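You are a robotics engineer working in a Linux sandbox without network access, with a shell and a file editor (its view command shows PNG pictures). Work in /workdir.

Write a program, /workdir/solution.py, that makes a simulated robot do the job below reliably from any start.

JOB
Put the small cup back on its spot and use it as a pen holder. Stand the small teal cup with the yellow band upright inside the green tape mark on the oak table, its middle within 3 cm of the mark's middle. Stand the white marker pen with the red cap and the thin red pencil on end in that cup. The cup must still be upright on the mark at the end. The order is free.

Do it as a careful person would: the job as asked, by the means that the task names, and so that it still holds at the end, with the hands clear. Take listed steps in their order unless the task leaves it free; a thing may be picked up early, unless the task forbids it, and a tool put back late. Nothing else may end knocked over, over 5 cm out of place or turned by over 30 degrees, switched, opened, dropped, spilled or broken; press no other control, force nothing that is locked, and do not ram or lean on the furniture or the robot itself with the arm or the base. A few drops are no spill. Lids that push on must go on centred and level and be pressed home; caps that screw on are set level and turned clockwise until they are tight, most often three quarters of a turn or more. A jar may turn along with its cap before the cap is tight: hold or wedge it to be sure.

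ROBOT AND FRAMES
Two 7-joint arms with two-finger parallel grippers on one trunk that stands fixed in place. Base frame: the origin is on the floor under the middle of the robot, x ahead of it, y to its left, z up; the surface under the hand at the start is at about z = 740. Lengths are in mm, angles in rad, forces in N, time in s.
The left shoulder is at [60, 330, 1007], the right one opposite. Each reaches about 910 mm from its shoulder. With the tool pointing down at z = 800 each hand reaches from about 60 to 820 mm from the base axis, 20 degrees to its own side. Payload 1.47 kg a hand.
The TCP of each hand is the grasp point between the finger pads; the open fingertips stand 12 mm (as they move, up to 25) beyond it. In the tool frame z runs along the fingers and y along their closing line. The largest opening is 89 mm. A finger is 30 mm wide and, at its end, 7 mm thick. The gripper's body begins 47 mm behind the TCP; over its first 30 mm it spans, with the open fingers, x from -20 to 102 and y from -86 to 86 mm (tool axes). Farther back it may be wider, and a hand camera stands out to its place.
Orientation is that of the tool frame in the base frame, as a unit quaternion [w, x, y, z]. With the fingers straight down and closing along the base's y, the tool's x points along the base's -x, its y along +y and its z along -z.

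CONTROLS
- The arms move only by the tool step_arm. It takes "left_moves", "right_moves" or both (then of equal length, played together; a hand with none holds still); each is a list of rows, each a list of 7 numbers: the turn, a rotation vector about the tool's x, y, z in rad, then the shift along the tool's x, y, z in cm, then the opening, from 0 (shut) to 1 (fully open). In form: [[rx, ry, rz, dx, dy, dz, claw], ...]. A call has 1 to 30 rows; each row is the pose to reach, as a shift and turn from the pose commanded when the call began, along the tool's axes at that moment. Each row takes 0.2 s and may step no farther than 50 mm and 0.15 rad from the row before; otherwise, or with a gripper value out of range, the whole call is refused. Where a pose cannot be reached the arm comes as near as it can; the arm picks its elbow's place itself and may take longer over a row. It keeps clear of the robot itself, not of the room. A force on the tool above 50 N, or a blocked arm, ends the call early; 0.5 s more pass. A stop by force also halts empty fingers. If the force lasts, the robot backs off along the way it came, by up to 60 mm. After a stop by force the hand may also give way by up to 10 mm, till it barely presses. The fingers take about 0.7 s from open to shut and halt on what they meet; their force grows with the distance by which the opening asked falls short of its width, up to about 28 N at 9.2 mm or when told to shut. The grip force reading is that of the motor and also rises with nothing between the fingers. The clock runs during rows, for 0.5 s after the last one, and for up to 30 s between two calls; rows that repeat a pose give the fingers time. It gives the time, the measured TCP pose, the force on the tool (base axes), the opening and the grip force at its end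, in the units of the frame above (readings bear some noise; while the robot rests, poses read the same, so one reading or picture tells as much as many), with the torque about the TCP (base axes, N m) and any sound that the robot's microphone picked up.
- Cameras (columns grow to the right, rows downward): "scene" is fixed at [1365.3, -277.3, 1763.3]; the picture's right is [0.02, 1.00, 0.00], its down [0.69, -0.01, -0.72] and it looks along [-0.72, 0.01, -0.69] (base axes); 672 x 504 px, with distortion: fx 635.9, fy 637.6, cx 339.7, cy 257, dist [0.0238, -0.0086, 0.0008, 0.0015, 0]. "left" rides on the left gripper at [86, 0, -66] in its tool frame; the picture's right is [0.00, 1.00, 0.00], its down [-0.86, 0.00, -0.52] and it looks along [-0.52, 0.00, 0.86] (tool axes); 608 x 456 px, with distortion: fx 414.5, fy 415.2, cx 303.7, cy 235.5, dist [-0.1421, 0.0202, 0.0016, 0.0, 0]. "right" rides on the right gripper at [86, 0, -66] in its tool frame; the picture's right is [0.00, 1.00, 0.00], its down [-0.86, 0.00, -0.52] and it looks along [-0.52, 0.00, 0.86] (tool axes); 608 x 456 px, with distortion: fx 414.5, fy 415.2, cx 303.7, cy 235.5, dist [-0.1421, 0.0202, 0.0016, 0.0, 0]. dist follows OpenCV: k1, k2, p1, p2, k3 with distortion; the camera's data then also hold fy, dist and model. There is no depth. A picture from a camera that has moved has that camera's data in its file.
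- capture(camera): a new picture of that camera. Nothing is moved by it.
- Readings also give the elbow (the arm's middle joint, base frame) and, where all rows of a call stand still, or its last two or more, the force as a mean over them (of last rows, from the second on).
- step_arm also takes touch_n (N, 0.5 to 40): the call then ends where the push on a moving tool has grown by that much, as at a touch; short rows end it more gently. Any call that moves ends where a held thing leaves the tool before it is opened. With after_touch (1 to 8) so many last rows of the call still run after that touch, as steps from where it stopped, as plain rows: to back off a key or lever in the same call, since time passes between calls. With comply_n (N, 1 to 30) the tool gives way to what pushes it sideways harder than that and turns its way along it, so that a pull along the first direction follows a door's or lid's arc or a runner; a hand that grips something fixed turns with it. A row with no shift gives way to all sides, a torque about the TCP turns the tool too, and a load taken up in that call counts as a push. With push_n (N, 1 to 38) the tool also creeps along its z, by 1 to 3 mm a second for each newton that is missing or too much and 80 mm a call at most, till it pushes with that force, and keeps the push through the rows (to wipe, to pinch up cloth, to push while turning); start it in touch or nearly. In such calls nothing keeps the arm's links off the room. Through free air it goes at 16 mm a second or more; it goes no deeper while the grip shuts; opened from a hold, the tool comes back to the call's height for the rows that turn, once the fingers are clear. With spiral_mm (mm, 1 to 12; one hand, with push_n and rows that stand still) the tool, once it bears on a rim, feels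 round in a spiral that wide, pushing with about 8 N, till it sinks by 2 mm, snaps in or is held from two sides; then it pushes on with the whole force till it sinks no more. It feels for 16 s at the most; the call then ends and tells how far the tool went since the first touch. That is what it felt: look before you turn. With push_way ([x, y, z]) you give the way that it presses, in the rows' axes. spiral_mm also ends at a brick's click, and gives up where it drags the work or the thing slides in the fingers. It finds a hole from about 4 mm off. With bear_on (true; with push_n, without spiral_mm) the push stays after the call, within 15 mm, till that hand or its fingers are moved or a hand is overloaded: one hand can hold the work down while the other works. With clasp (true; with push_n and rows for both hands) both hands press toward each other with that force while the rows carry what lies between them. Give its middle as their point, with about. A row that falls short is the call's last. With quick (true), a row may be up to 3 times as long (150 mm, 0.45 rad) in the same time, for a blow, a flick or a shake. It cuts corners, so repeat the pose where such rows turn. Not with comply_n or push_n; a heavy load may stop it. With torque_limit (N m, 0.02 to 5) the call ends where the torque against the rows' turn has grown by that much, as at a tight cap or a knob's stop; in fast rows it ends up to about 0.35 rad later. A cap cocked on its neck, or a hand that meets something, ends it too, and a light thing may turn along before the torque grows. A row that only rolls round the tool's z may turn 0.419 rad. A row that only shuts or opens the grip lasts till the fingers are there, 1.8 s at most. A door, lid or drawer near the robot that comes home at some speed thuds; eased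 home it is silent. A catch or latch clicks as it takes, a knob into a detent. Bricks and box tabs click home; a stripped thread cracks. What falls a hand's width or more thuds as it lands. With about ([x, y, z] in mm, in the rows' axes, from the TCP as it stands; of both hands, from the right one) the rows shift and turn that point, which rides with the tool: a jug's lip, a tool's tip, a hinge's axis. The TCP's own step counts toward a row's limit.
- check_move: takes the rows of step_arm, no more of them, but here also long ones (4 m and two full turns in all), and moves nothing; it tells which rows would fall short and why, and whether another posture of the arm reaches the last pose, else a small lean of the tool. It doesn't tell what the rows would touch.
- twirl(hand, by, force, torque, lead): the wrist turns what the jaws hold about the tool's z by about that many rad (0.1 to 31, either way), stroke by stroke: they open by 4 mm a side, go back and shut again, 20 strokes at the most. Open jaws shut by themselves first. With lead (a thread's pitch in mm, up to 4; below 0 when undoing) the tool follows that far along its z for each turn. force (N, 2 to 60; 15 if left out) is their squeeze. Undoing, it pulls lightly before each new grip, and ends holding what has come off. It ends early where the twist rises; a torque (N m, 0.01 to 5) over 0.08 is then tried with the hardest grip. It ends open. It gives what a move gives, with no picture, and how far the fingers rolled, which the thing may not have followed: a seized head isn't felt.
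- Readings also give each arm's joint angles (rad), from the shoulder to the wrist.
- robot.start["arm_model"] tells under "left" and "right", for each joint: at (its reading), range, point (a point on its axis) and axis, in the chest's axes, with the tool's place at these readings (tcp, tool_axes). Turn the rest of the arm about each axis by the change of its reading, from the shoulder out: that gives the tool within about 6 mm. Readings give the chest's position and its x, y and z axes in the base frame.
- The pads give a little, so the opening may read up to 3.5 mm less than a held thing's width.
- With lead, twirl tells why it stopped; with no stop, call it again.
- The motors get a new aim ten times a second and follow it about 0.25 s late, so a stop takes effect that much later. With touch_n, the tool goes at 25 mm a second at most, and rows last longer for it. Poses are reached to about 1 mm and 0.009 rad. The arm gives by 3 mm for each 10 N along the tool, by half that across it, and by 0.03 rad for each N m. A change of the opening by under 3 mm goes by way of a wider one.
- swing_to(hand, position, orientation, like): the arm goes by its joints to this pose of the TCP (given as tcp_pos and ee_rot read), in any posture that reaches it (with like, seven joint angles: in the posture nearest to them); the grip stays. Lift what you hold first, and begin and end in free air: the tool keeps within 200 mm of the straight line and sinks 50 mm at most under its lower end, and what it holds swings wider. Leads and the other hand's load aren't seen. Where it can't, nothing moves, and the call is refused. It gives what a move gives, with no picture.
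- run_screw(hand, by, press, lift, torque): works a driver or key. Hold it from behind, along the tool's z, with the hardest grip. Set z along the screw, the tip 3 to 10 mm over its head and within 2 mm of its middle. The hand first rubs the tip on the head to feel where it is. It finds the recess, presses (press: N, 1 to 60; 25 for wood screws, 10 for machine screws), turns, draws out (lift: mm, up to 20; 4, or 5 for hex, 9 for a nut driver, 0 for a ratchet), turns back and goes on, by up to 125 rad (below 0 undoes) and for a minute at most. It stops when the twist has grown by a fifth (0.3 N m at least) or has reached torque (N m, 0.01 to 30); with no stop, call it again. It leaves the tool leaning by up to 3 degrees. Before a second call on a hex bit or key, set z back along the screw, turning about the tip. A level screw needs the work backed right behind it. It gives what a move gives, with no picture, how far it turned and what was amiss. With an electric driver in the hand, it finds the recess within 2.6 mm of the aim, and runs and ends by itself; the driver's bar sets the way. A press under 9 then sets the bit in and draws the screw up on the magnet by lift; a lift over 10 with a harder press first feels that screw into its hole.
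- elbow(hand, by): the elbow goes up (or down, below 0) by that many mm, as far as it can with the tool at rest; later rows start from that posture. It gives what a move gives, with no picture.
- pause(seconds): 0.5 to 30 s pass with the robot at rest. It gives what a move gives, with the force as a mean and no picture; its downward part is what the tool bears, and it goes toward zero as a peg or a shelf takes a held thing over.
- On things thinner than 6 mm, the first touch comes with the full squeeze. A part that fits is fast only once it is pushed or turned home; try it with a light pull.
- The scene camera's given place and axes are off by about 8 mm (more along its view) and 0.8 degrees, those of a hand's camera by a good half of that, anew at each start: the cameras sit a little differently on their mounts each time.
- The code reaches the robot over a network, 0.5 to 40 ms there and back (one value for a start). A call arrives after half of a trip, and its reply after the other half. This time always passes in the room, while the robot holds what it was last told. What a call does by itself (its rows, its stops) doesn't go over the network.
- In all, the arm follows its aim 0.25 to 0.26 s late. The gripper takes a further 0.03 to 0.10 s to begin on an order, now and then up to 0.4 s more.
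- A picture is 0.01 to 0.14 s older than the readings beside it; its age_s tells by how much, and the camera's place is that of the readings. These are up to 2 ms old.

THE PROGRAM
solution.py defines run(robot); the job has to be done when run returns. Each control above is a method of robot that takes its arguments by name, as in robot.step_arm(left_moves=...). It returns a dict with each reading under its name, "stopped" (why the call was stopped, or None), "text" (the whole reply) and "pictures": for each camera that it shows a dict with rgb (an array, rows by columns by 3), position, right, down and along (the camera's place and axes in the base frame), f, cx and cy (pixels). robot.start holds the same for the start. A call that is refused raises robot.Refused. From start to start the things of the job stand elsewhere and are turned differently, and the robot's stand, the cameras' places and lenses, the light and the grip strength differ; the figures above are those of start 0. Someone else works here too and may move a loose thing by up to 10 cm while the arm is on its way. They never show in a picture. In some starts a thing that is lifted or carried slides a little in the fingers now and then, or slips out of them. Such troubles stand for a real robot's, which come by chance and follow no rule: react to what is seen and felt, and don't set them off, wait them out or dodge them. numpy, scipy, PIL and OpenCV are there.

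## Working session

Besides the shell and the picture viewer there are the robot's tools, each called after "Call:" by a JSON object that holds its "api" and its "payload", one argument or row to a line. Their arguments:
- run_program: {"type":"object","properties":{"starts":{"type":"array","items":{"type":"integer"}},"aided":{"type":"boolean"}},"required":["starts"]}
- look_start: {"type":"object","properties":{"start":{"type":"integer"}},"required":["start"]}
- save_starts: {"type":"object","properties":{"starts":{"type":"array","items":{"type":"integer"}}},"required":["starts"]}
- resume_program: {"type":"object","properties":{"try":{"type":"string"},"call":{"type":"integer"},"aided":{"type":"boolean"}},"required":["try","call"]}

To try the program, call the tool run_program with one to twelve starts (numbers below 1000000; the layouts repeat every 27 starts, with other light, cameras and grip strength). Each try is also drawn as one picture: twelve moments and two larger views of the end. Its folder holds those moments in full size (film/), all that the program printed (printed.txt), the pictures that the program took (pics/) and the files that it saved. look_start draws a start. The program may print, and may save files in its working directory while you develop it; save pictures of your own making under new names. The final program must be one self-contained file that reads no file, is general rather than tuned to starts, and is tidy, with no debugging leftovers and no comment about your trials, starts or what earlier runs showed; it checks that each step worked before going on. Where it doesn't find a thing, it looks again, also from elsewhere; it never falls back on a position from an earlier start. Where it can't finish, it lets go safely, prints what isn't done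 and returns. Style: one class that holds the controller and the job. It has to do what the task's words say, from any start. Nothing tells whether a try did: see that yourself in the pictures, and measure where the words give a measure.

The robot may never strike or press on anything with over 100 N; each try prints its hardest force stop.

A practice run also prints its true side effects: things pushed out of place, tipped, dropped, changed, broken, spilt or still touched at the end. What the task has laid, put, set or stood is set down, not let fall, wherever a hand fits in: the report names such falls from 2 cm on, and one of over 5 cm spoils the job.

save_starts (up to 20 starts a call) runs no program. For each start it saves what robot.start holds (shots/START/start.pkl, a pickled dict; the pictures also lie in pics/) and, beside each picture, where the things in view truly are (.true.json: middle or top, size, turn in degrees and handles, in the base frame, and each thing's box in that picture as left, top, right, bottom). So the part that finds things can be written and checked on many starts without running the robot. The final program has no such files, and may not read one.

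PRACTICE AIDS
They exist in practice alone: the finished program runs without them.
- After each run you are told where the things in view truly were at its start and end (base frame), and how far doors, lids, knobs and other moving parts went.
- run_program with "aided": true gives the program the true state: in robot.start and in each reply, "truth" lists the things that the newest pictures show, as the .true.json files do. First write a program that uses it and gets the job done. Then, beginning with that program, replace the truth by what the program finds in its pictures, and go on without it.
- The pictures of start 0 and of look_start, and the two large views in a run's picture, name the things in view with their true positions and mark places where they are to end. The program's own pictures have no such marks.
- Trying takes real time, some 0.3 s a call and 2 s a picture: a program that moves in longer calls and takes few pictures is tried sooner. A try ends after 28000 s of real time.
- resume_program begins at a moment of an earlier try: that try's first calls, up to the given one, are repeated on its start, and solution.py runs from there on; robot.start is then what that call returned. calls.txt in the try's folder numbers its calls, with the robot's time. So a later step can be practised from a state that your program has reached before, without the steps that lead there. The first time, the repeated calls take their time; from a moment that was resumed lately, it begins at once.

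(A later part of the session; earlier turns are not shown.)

View /workdir/v/a.png

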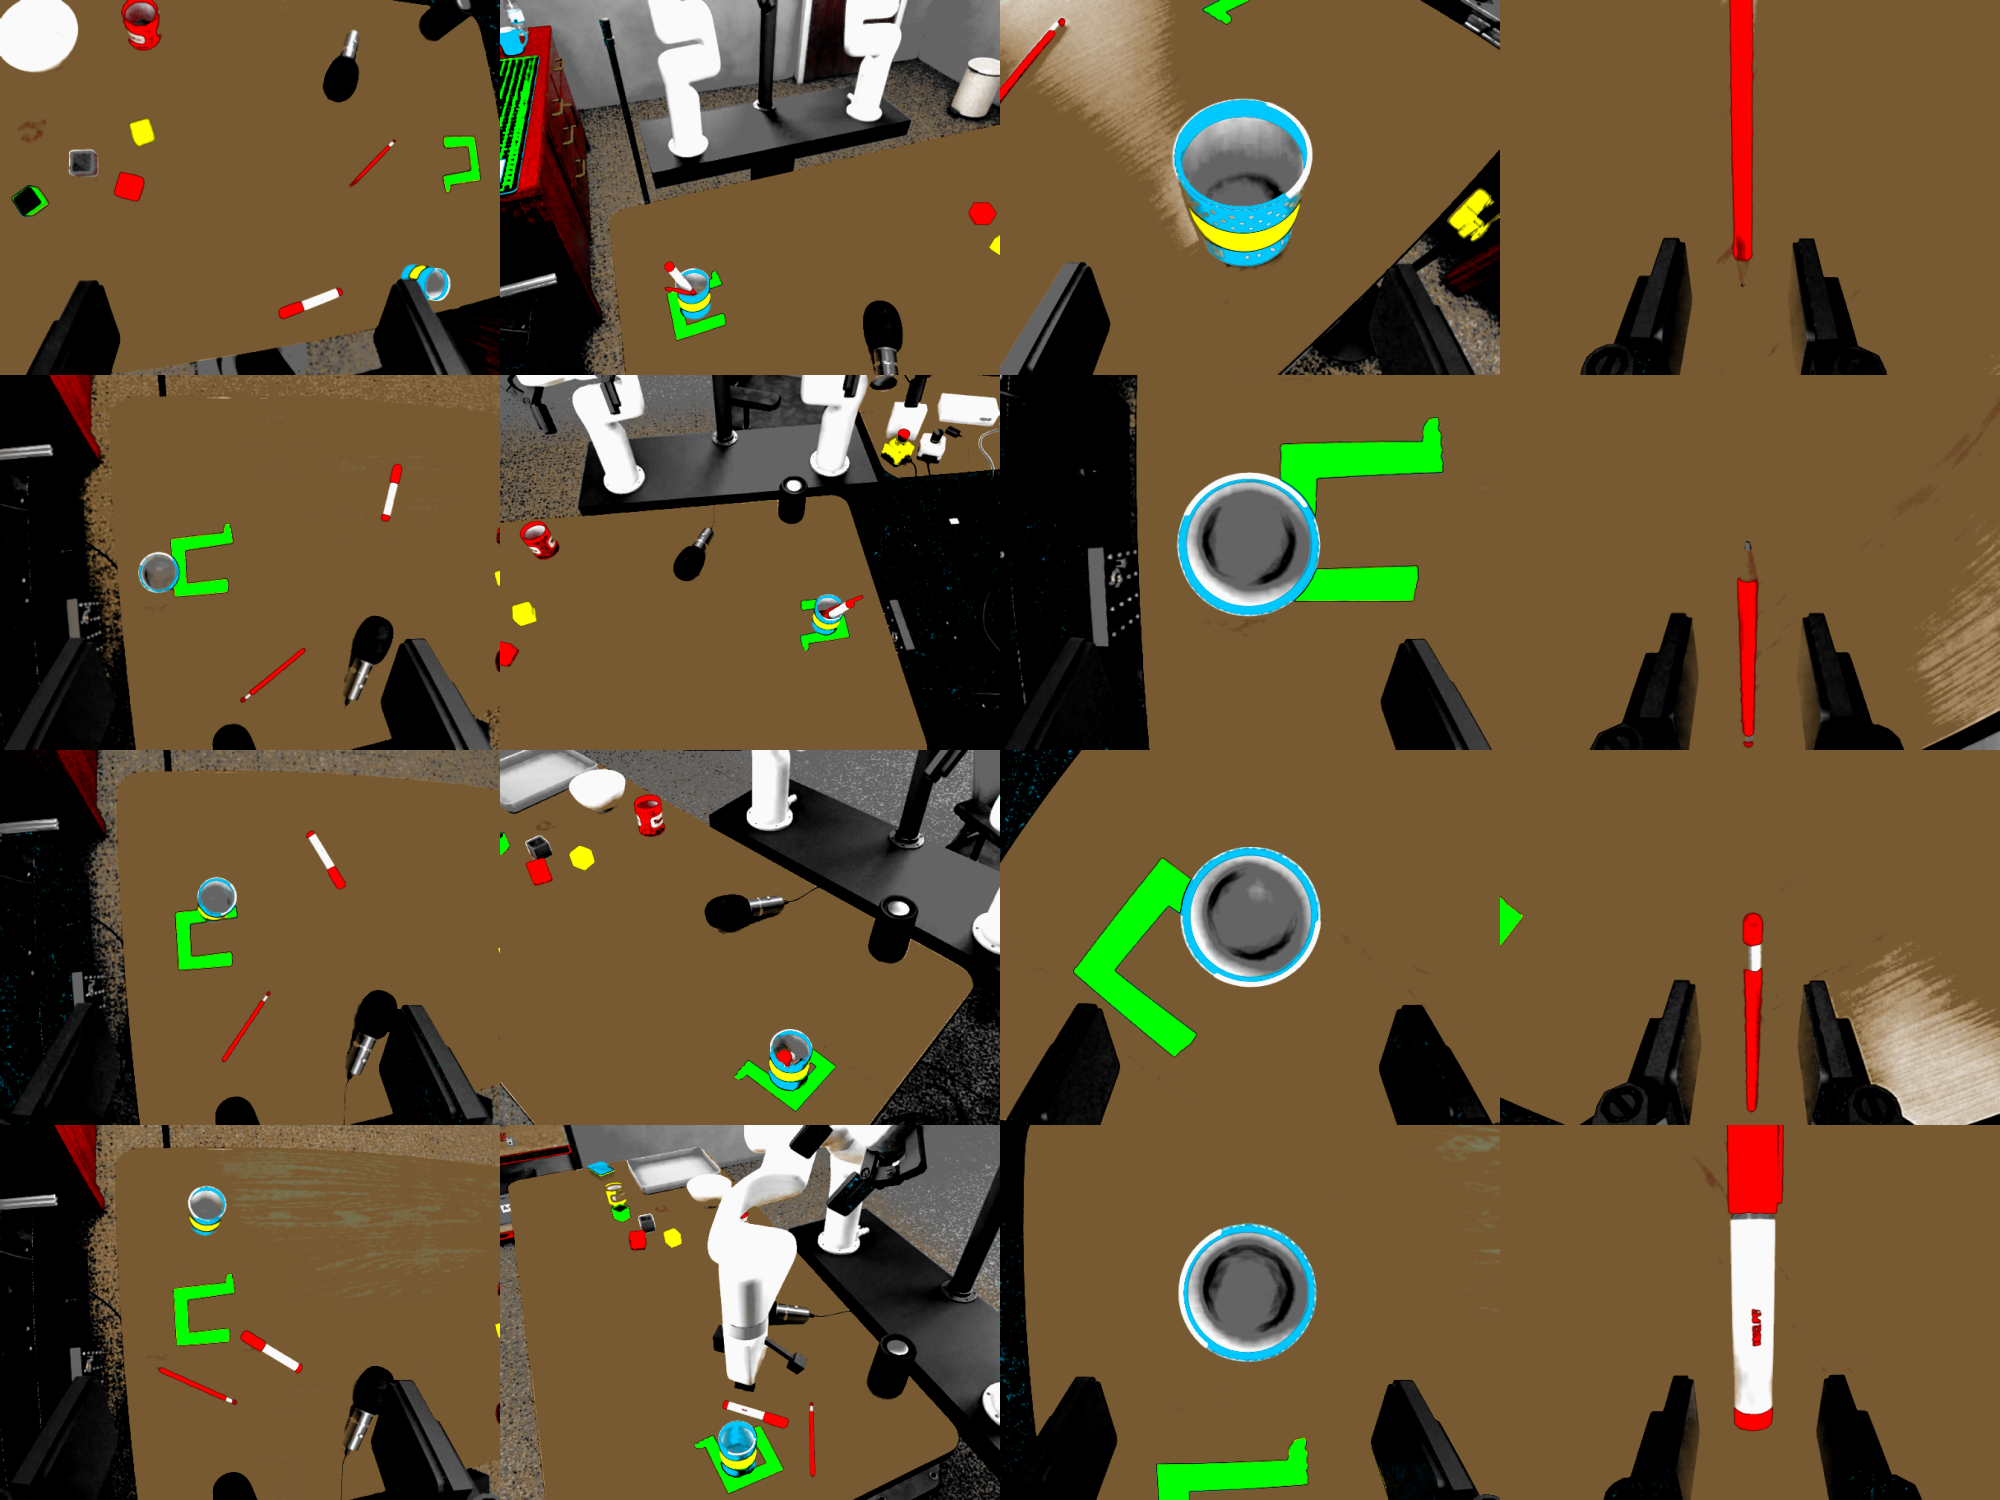

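```bash
cd /workdir && ls && wc -l src/* && cat src/head.py src/see.py
```

```text
data.py
dev_aided.py
f1.txt
f2.txt
flow.py
inhand.py
kin.py
lib.py
mock.py
mont.py
pics
runs
shots
solution.py
src
start0
summ.py
t1.py
t10.py
t11.py
t2.py
t3.py
t4.py
t5.py
t6.py
t7.py
t8.py
t9.py
tp.py
v
   62 src/aided.py
  202 src/find.py
  115 src/head.py
   17 src/logwrap.py
  464 src/motion.py
  102 src/see.py
  962 total
"""Stand the small cup on its tape mark and stand the marker pen and the pencil in it.

Lengths are in mm, angles in rad, places in the base frame. The cup and both pens are
cylinders. A cylinder's state is (x, y, z, heading, roll, lean): the middle of its foot,
then its turns about z, x and y. With lean 0 it stands; with lean pi/2 it lies with its
top toward the heading. A grip is the tool's pose in the frame of the thing it holds.
"""
import itertools

import cv2
import numpy as np
from scipy import ndimage
from scipy.spatial import ConvexHull
from scipy.spatial.transform import Rotation, Slerp

HANDS = ("left", "right")
CAMERAS = ("left", "right", "scene")
PENS = ("marker", "pencil")
TABLE = 740.0
FIELD = ((60.0, 1100.0), (-800.0, 800.0))
CELL = 6.0
TALLEST = 160.0
LENGTH = {"cup": 81.0, "marker": 135.0, "pencil": 172.0}
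RADIUS = {"cup": 32.5, "marker": 8.7, "pencil": 3.8}
# The colour bands of each thing, as (upper end, paint).
BANDS = {"cup": ((28, "teal"), (55, "yellow"), (81, "teal")),
         "marker": ((8, "red"), (88, "white"), (135, "red")),
         "pencil": ((10, "red"), (24, "white"), (160, "red"), (172, "other"))}
PAINTS = ("red", "white", "teal", "yellow", "other")
MARK_SIZE = (90.0, 104.0)
CUP_BORE = 31.0
CUP_FLOOR = 4.0
WIDE = 89.0
OPENING = {"cup": WIDE, "marker": 44.0, "pencil": 34.0}
HOVER = 95.0
REST = np.array([0.2, -0.35, 0.0, 1.7, 0.1, 1.15, 0.15])
UP = np.array([0.0, 0.0, 1.0])


class PenHolderJob:
    """Sees the table, plans the arms' ways and does the job step by step."""

    def __init__(self, robot):
        self.robot = robot
        self.now = robot.start
        self.model = robot.start["arm_model"]
        self.aim = {hand: self.tool_pose(hand) for hand in HANDS}
        self.opening = {hand: WIDE for hand in HANDS}
        self.held = None
        self.where = {}
        self.mark = None
        self.random = np.random.default_rng(0)
        self.skins = {name: self.skin(name) for name in BANDS}
        self.outline = None
        self.clutter = None
        self.tape = False
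        self.mount_error = {camera: np.zeros((2, 3)) for camera in CAMERAS}

    # ---------------------------------------------------------------- geometry

    @staticmethod
    def frames(states):
        """The 4 x 4 poses of cylinder states."""
        states = np.asarray(states, float)
        flat = states.reshape(-1, 6)
        poses = np.tile(np.eye(4), (len(flat), 1, 1))
        poses[:, :3, :3] = Rotation.from_euler("ZXY", flat[:, 3:]).as_matrix()
        poses[:, :3, 3] = flat[:, :3]
        return poses.reshape(*states.shape[:-1], 4, 4)

    @staticmethod
    def state_of(pose):
        return np.r_[pose[:3, 3], Rotation.from_matrix(pose[:3, :3]).as_euler("ZXY")]

    @staticmethod
    def placed(poses, points):
        """Points given in the frames of poses, in the base frame."""
        return points @ np.swapaxes(poses[..., :3, :3], -1, -2) + poses[..., None, :3, 3]

    @staticmethod
    def shifted(poses, shift):
        poses = np.array(poses)
        poses[..., :3, 3] += shift
        return poses

    def backed_off(self, poses, distance):
        """Tool poses drawn back along the fingers."""
        return self.shifted(poses, -distance * poses[..., :3, 2])

    @staticmethod
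    def wrapped(angle):
        return (angle + np.pi) % (2 * np.pi) - np.pi

    @staticmethod
    def combinations(*values):
        return np.stack(np.meshgrid(*values, indexing="ij"), -1).reshape(-1, len(values)).astype(float)

    def axis_points(self, name, states, count):
        return self.placed(self.frames(states), np.linspace(0, LENGTH[name], count)[:, None] * UP)

    def end_for_end(self, name, state):
        """The state of a lying thing with its other end as the foot."""
        top = self.axis_points(name, state, 2)[1]
        return np.r_[top, self.wrapped(state[3] + np.pi), 0.0, state[5]]

    @staticmethod
    def cylinder_distance(points, foot, top, radius):
        length = np.linalg.norm(top - foot)
        offset = points - (foot + top) / 2
        along = offset @ ((top - foot) / length)
        beyond = np.abs(along) - length / 2
        beside = np.sqrt(np.maximum((offset ** 2).sum(-1) - along ** 2, 0)) - radius
        inside = np.minimum(np.maximum(beyond, beside), 0)
        return np.hypot(np.maximum(beyond, 0), np.maximum(beside, 0)) + inside


    # ---------------------------------------------------------------- pictures

    @staticmethod
    def ramp(values, zero, one):
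        return np.clip((values - zero) / (one - zero), 0, 1)

    def view_of(self, camera, picture):
        """A picture with its camera's data and its colours, which are judged against the table's own."""
        red, green, blue = cv2.split(np.log(cv2.GaussianBlur(np.float32(picture["rgb"]), (0, 0), 0.6) + 8))
        tints = red - green, green - blue, np.maximum(red, green)
        oak = (tints[0] > -0.05) & (tints[1] > np.maximum(tints[0], 0.2)) & (tints[1] < 0.9) & (green > 4.2)
        ruddy, warm, light = (tint - np.median(tint[oak] if oak.any() else tint) for tint in tints)
        redness, ramp = ruddy - 0.4 * warm, self.ramp
        plain = ramp(redness, -0.2, -0.1) * ramp(redness, 0.22, 0.09)
        colours = {"wood": plain * ramp(warm, -0.27, -0.17) * ramp(light, -1.1, -0.8),
                   "lit wood": plain * ramp(warm, -0.2, -0.1) * ramp(light, -0.5, -0.3),
                   "green": ramp(ruddy, -0.25, -0.55) * ramp(warm + 0.35 * ruddy, -0.05, 0.05),
                   "red": ramp(redness, 0.1, 0.4) * ramp(light, -1.3, -0.9) * ramp(warm, 0.25, 0.1),
                   "white": plain * ramp(warm, -0.2, -0.3) * ramp(light, -0.7, -0.25),
                   "teal": ramp(redness, -0.08, -0.25) * ramp(warm, 0.1, -0.1) * ramp(light, -1.6, -1.3),
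                   "yellow": ramp(redness, -0.12, -0.3) * ramp(warm, 0.1, 0.4) * ramp(ruddy, -0.5, -0.3)}
        colours["table"] = np.maximum(colours["wood"], colours["green"])
        colours["other"] = 0.15 * (1 - colours["table"])
        return {"camera": camera, "colours": colours, "brightness": green + blue,
                "position": np.array(picture["position"], float),
                "axes": np.array([picture["right"], picture["down"], picture["along"]], float),
                "lens": np.array([[picture["f"], 0, picture["cx"]], [0, picture["fy"], picture["cy"]], [0, 0, 1]]),
                "distortion": np.array(picture["dist"], float)}

    def look(self, *cameras):
        return [self.view_of(camera, self.robot.capture(camera=camera)["pictures"][camera]) for camera in cameras]

    def camera_pose(self, view):
        """The camera's place and axes, corrected for the way it sits on its mount."""
        shift, turn = self.mount_error[view["camera"]]
        return view["position"] + shift @ view["axes"], cv2.Rodrigues(-turn)[0] @ view["axes"]

    def pixels(self, view, points):
        """The columns and rows at which points show, and whether they are in the picture."""
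        position, axes = self.camera_pose(view)
        x, y, z = np.moveaxis(np.float32((points - position) @ axes.T), -1, 0)
        x, y = x / np.maximum(z, 1), y / np.maximum(z, 1)
        k1, k2, p1, p2, k3 = view["distortion"].tolist()
        (fx, _, cx), (_, fy, cy), _ = view["lens"].tolist()
        square = np.minimum(x * x + y * y, 2)
        gain = 1 + square * (k1 + square * (k2 + square * k3)) + 2 * (p1 * y + p2 * x)
        columns, rows = fx * (x * gain + p2 * square) + cx, fy * (y * gain + p1 * square) + cy
        height, width = view["brightness"].shape
        return columns, rows, (square < 2) & (columns > 0) & (columns < width - 1) & (rows > 0) & (rows < height - 1)

    def sampled(self, view, layer, grid):
        """A layer of a picture at a grid of points; 0 outside the picture."""
        columns, rows, inside = self.pixels(view, grid)
        return cv2.remap(np.float32(layer), columns * inside, rows * inside, cv2.INTER_LINEAR) * inside

    def at_height(self, view, pixel, height):
        """The point at a height above the table that shows at a pixel."""
        position, axes = self.camera_pose(view)
        ray = np.r_[cv2.undistortPoints(np.array([[pixel]], float), view["lens"], view["distortion"])[0, 0], 1] @ axes
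        return position + ray * (TABLE + height - position[2]) / min(ray[2], -0.01)

    @staticmethod
    def table_grid(step):
        x, y = np.meshgrid(*(np.arange(low, high, step) for low, high in FIELD), indexing="ij")
        return np.stack([x, y, np.full(x.shape, TABLE)], -1)

    def calibrate(self, views):
        """Find how the cameras sit on their mounts, by bringing the wood grain of all views to agree."""
        step, half, reach = 2.0, 20, 22
        grid, grains, bare = self.table_grid(step), [], []
        for view in views:
            flat = self.sampled(view, view["brightness"], grid)
            grains.append(cv2.GaussianBlur(flat, (0, 0), 1) - cv2.GaussianBlur(flat, (0, 0), 3))
            wood = self.sampled(view, view["colours"]["wood"], grid)
            bare.append(ndimage.minimum_filter(wood, 2 * half + 10, mode="constant") > 0.2)

        def slopes(view, point):
            ray = point - view["position"]
            moves = np.r_[view["axes"], np.cross(view["axes"], ray)]
            rows = np.zeros((2, len(CAMERAS), 6))
            rows[:, CAMERAS.index(view["camera"])] = (moves - moves[:, 2:] * ray / ray[2])[:, :2].T
            return rows.reshape(2, -1)

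        spread = np.concatenate([[5.0] * 3 + [0.008] * 3 if camera in HANDS else [10.0] * 3 + [0.016] * 3
                                 for camera in CAMERAS])
        equations, gaps, span = [np.zeros((2, len(spread)))], [np.zeros(2)], half + reach
        cells = list(itertools.product(*(range(span, size - span, 30) for size in grid.shape[:2])))
        for (a, b), (i, j) in itertools.product(itertools.combinations(range(len(views)), 2), cells):
            if bare[a][i, j] and bare[b][i, j]:
                fit = cv2.matchTemplate(grains[b][i - span:i + span, j - span:j + span],
                                        grains[a][i - half:i + half, j - half:j + half], cv2.TM_CCOEFF_NORMED)
                peak = np.maximum(fit - 0.85 * fit.max(), 0)
                if fit.max() > 0.6 and ndimage.label(peak)[1] == 1:
                    equations.append((slopes(views[a], grid[i, j]) - slopes(views[b], grid[i, j])) * spread)
                    gaps.append((np.array(ndimage.center_of_mass(peak)) - reach) * step)
        equations, gaps, errors = np.array(equations), np.array(gaps), np.zeros(len(spread))
        for scale in np.geomspace(30, 1.5, 15):
            weights = 1 / (1 + ((gaps - equations @ errors) ** 2).sum(1) / scale ** 2) ** 2
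            normal = np.einsum("n,nai,naj->ij", weights, equations, equations) + 9 * np.eye(len(spread))
            errors = np.linalg.solve(normal, np.einsum("n,nai,na->i", weights, equations, gaps))
        self.mount_error = dict(zip(CAMERAS, (errors * spread).reshape(-1, 2, 3)))
```

```bash
cd /workdir && cat src/find.py
```

```text
    # --------------------------------------------------------------- the table

    def find_table(self, views):
        """The table's outline, as the edges (normal, offset) of the hull of its wood."""
        grid = self.table_grid(CELL)
        wood = [self.sampled(view, view["colours"]["lit wood"], grid) > 0.7 for view in views]
        labels, count = ndimage.label(np.any([ndimage.binary_opening(mask, iterations=3) for mask in wood], 0))
        if not count:
            raise RuntimeError("the table isn't in sight")
        self.outline = ConvexHull(grid[labels == 1 + np.bincount(labels.ravel())[1:].argmax(), :2]).equations

    def table_distance(self, points):
        """How far points lie beyond the table's edge; below 0 over the table."""
        return (points[..., :2] @ self.outline[:, :2].T + self.outline[:, 2]).max(-1)

    def find_mark(self, views):
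        """The middle of the open green frame. Tape once seen is kept, since the cup may hide some of it."""
        grid = self.table_grid(2.0)
        green, wood = (np.max([self.sampled(view, view["colours"][colour], grid) for view in views], 0)
                       for colour in ("green", "lit wood"))
        self.tape |= ndimage.binary_opening((green > 0.6) & (wood < 0.9), iterations=2)
        labels, count = ndimage.label(ndimage.maximum_filter(self.tape, 34))
        self.mark, least = None, 45.0
        for label in range(1, count + 1):
            points = np.float32(grid[self.tape & (labels == label), :2])
            middle, size, _ = cv2.minAreaRect(points)
            misfit = np.abs(np.sort(size) - MARK_SIZE).sum()
            if misfit < least and 4 * len(points) < 0.7 * np.prod(size) and self.table_distance(points).max() < 0:
                self.mark, least = np.array(middle), misfit

    def map_clutter(self, views):
        """Map the other things on the table: they fill the space through which no view sees the table."""
        def hidden(points):
            return np.max([self.sampled(view, view["colours"]["table"], points) for view in views], 0) < 0.7

        grid = self.table_grid(CELL)
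        beside = np.full(grid.shape[:2], np.inf)
        for name, state in self.where.items():
            if not self.in_cup(name):
                for point in self.axis_points(name, state, 16):
                    beside = np.minimum(beside, np.linalg.norm(grid[..., :2] - point[:2], axis=2) - RADIUS[name])
        feet = hidden(grid) & (beside > 12) & (self.table_distance(grid) < -2 * CELL)
        feet = ndimage.binary_opening(feet, np.ones((2, 2)))
        feet = ndimage.binary_propagation(feet & (beside > 45), mask=feet)
        near = (ndimage.distance_transform_edt(~feet, CELL) <= 30) & (beside > 12)
        tops = np.full(near.shape, -1.0)
        for height in np.arange(0, TALLEST, CELL):
            tops[near & hidden(grid + height * UP)] = height
        free = np.arange(0, TALLEST + 100, CELL) > tops[..., None]
        free[0, 0, 0] = False
        self.clutter = ndimage.distance_transform_edt(free, CELL) - CELL / 2

    def clutter_distance(self, points):
        cells = (points - [FIELD[0][0], FIELD[1][0], TABLE]) / CELL
        return ndimage.map_coordinates(self.clutter, np.moveaxis(cells, -1, 0), order=1, mode="nearest")

    # ------------------------------------------------------ the cup and the pens

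    @staticmethod
    def skin(name):
        """Patches of a thing's surface: place, normal, paint (with either end as the foot) and two weights.

        A patch counts for the thing where a picture shows its paint, and against it where that shows the table.
        """
        length, radius = LENGTH[name], RADIUS[name]
        ends = [end for end, _ in BANDS[name]]
        paints = np.array([PAINTS.index(paint) for _, paint in BANDS[name]])
        places, normals, painted, weights = [], [], [], []

        def spiral(count):
            turns = np.arange(count) * np.pi * (3 - np.sqrt(5))
            return (np.arange(count) + 0.5) / count, np.c_[np.cos(turns), np.sin(turns), np.zeros(count)]

        def add(place, normal, paint, area, weight):
            places.append(place)
            normals.append(np.broadcast_to(normal, place.shape))
            painted.append(np.broadcast_to(paint, (2, len(place))))
            weights.append(np.outer(weight, np.full(len(place), area / (2 * radius * length * len(place)))))

        # Round a pen lies a wider shell in which its paint counts against it, so that broad things don't pass.
        shells = [(radius, (1.0, 1.0))] if name == "cup" else [(radius, (1.6, 1.0)), (2 * radius + 5, (-0.6, 0.0))]
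        share, outward = spiral(320 if name == "cup" else 220)
        for width, weight in shells:
            side = paints[np.searchsorted(ends, length * np.array([share, 1 - share]))]
            add(width * outward + np.outer(length * share, UP), outward, side, 2 * np.pi * width * length, weight)
        share, outward = spiral(200 if name == "cup" else 16)
        for end in (0, 1):
            face = paints[[-end, end - 1], None]
            if name == "cup":
                face = np.where(share > 0.8, face, PAINTS.index("other"))
            add(radius * np.sqrt(share)[:, None] * outward + end * length * UP, (2 * end - 1) * UP, face,
                np.pi * radius ** 2, (1.0, 1.0))
        return np.vstack(places), np.vstack(normals), np.hstack(painted), np.hstack(weights)

    def likeness(self, name, views, poses):
        """How well a thing at each of these poses explains the views: up to about 1 for each view."""
        places, normals, paints, (paint_weights, table_weights) = self.skins[name]
        points, normals = self.placed(poses, places), normals @ np.swapaxes(poses[:, :3, :3], 1, 2)
        total = np.zeros((2, len(poses)))
        for view in views:
            columns, rows, inside = self.pixels(view, points)
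            columns, rows = np.intp(columns * inside + 0.5), np.intp(rows * inside + 0.5)
            sight = view["position"] - points
            facing = np.einsum("hpi,hpi->hp", normals, sight) / np.sqrt(np.einsum("hpi,hpi->hp", sight, sight))
            layers = np.array([view["colours"][paint] for paint in PAINTS])
            votes = (paint_weights * layers[paints[:, None], rows, columns]
                     - table_weights * view["colours"]["table"][rows, columns])
            total += (votes * (np.maximum(facing, 0) * inside)).sum(2)
        return total.max(0)

    def fit(self, name, views, poses_of, seeds, spread):
        """Refine the best seeds, which poses_of turns into poses; gives the best likeness and its pose."""
        def likeness(values):
            parts = np.array_split(values, len(values) // 200 + 1)
            return np.concatenate([self.likeness(name, views, poses_of(part)) for part in parts])

        if not len(seeds):
            return 0.0, None
        best = seeds[np.argsort(-likeness(seeds))[:8]]
        for scale in np.geomspace(1, 0.08, 9):
            trials = np.repeat(best, 14, 0)
            trials = np.r_[best, trials + scale * np.array(spread) * self.random.normal(size=trials.shape)]
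            scores = likeness(trials)
            best = trials[np.argsort(-scores)[:8]]
        return scores.max(), poses_of(best[:1])[0]

    def fit_standing(self, views, places):
        def poses_of(values):
            return self.frames(np.c_[values, np.tile([TABLE, 0, 0, 0], (len(values), 1))])

        around = self.combinations((0, -20, 20), (0, -20, 20))
        return self.fit("cup", views, poses_of, (places[:, None] + around).reshape(-1, 2), (10, 10))

    def fit_lying(self, name, views, places, height=0.0):
        """Fit a thing that lies level, on the table or that much higher, with its axis over one of the places."""
        def poses_of(values):
            x, y, heading, reach = values.T
            foot = x - reach * np.cos(heading), y - reach * np.sin(heading), TABLE + height + RADIUS[name]
            return self.frames(np.transpose(np.broadcast_arrays(*foot, heading, 0, np.pi / 2)))

        slim = RADIUS[name] / LENGTH[name]
        headings = np.arange(0, 2 * np.pi if name == "cup" else np.pi, 0.06 + 1.2 * slim)
        seeds = self.combinations(range(len(places)), headings, LENGTH[name] * np.array([0.2, 0.5, 0.8]))
        seeds = np.c_[places[seeds[:, 0].astype(int)], seeds[:, 1:]]
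        return self.fit(name, views, poses_of, seeds, (2 + 20 * slim, 2 + 20 * slim, 0.04 + 0.5 * slim, 14))

    def fit_in_cup(self, pen, views):
        """Fit a pen by where it stands on the cup's floor and where it passes its mouth."""
        def poses_of(values):
            spots = values.reshape(-1, 2, 2)
            spots = spots / np.maximum(1, np.linalg.norm(spots, axis=2, keepdims=True) / (CUP_BORE - RADIUS[pen]))
            foot = *(self.where["cup"][:2] + spots[:, 0]).T, TABLE + CUP_FLOOR + 0.3 * RADIUS[pen]
            x, y = (spots[:, 1] - spots[:, 0]).T
            lean = np.arctan2(np.hypot(x, y), LENGTH["cup"] - CUP_FLOOR)
            return self.frames(np.transpose(np.broadcast_arrays(*foot, np.arctan2(y, x), 0, lean)))

        return self.fit(pen, views, poses_of, self.random.uniform(-CUP_BORE, CUP_BORE, (2000, 4)), (6, 6, 6, 6))

    def fit_held(self, views):
        """Fit the held pen, which can only have slid or turned in the plane of the pads."""
        def poses_of(values):
            return pads @ self.frames(values) @ np.linalg.inv(pads) @ self.aim[hand] @ np.linalg.inv(grip)

        name, hand, grip = self.held
        pads, spread = self.backed_off(self.aim[hand], -18), np.array([6, 0, 3, 0, 0, 0.1])
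        return self.fit(name, views, poses_of, 2 * spread * self.random.normal(size=(500, 6)), spread)

    def blobs(self, views, colours, height):
        """Places over the table at which patches of these colours show, if they are at that height."""
        places = np.zeros((0, 2))
        for view, colour in itertools.product(views, colours):
            mask = np.uint8(cv2.blur(view["colours"][colour], (3, 3)) > 0.3)
            _, _, sizes, middles = cv2.connectedComponentsWithStats(mask)
            for middle in middles[1:][sizes[1:, cv2.CC_STAT_AREA] > 25]:
                place = self.at_height(view, middle, height)[:2]
                if self.table_distance(place) < 25 and np.all(np.linalg.norm(places - place, axis=1) > 8):
                    places = np.vstack([places, place])
        return places

    def blank_marker(self, views):
        """Take the marker's red out of the views, so that it can't pass for the pencil."""
        for view in views if "marker" in self.where else []:
            skin = self.placed(self.frames(self.where["marker"]), self.skins["marker"][0] * [1, 1, 1])
            columns, rows, inside = self.pixels(view, skin[self.skins["marker"][3][1] > 0])
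            if inside.any():
                hull = cv2.convexHull(np.int32(np.c_[columns, rows][inside].round()))
                cv2.fillConvexPoly(view["colours"]["red"], hull, 0)
                cv2.polylines(view["colours"]["red"], [hull], True, 0, 4)

    def fits(self, name, views):
        if name == "cup":
            places = self.blobs(views, ("teal", "yellow"), 55)
            return [self.fit_standing(views, places), self.fit_lying(name, views, places)]
        if name == "pencil":
            self.blank_marker(views)
        fits = [self.fit_lying(name, views, self.blobs(views, ["red"], RADIUS[name]))]
        if "cup" in self.where and self.where["cup"][5] < 1:
            places = self.blobs(views, ["red"], LENGTH["cup"] + RADIUS[name])
            places = places[np.linalg.norm(places - self.where["cup"][:2], axis=1) < 80]
            fits += [self.fit_in_cup(name, views), self.fit_lying(name, views, places, LENGTH["cup"])]
        return fits
```

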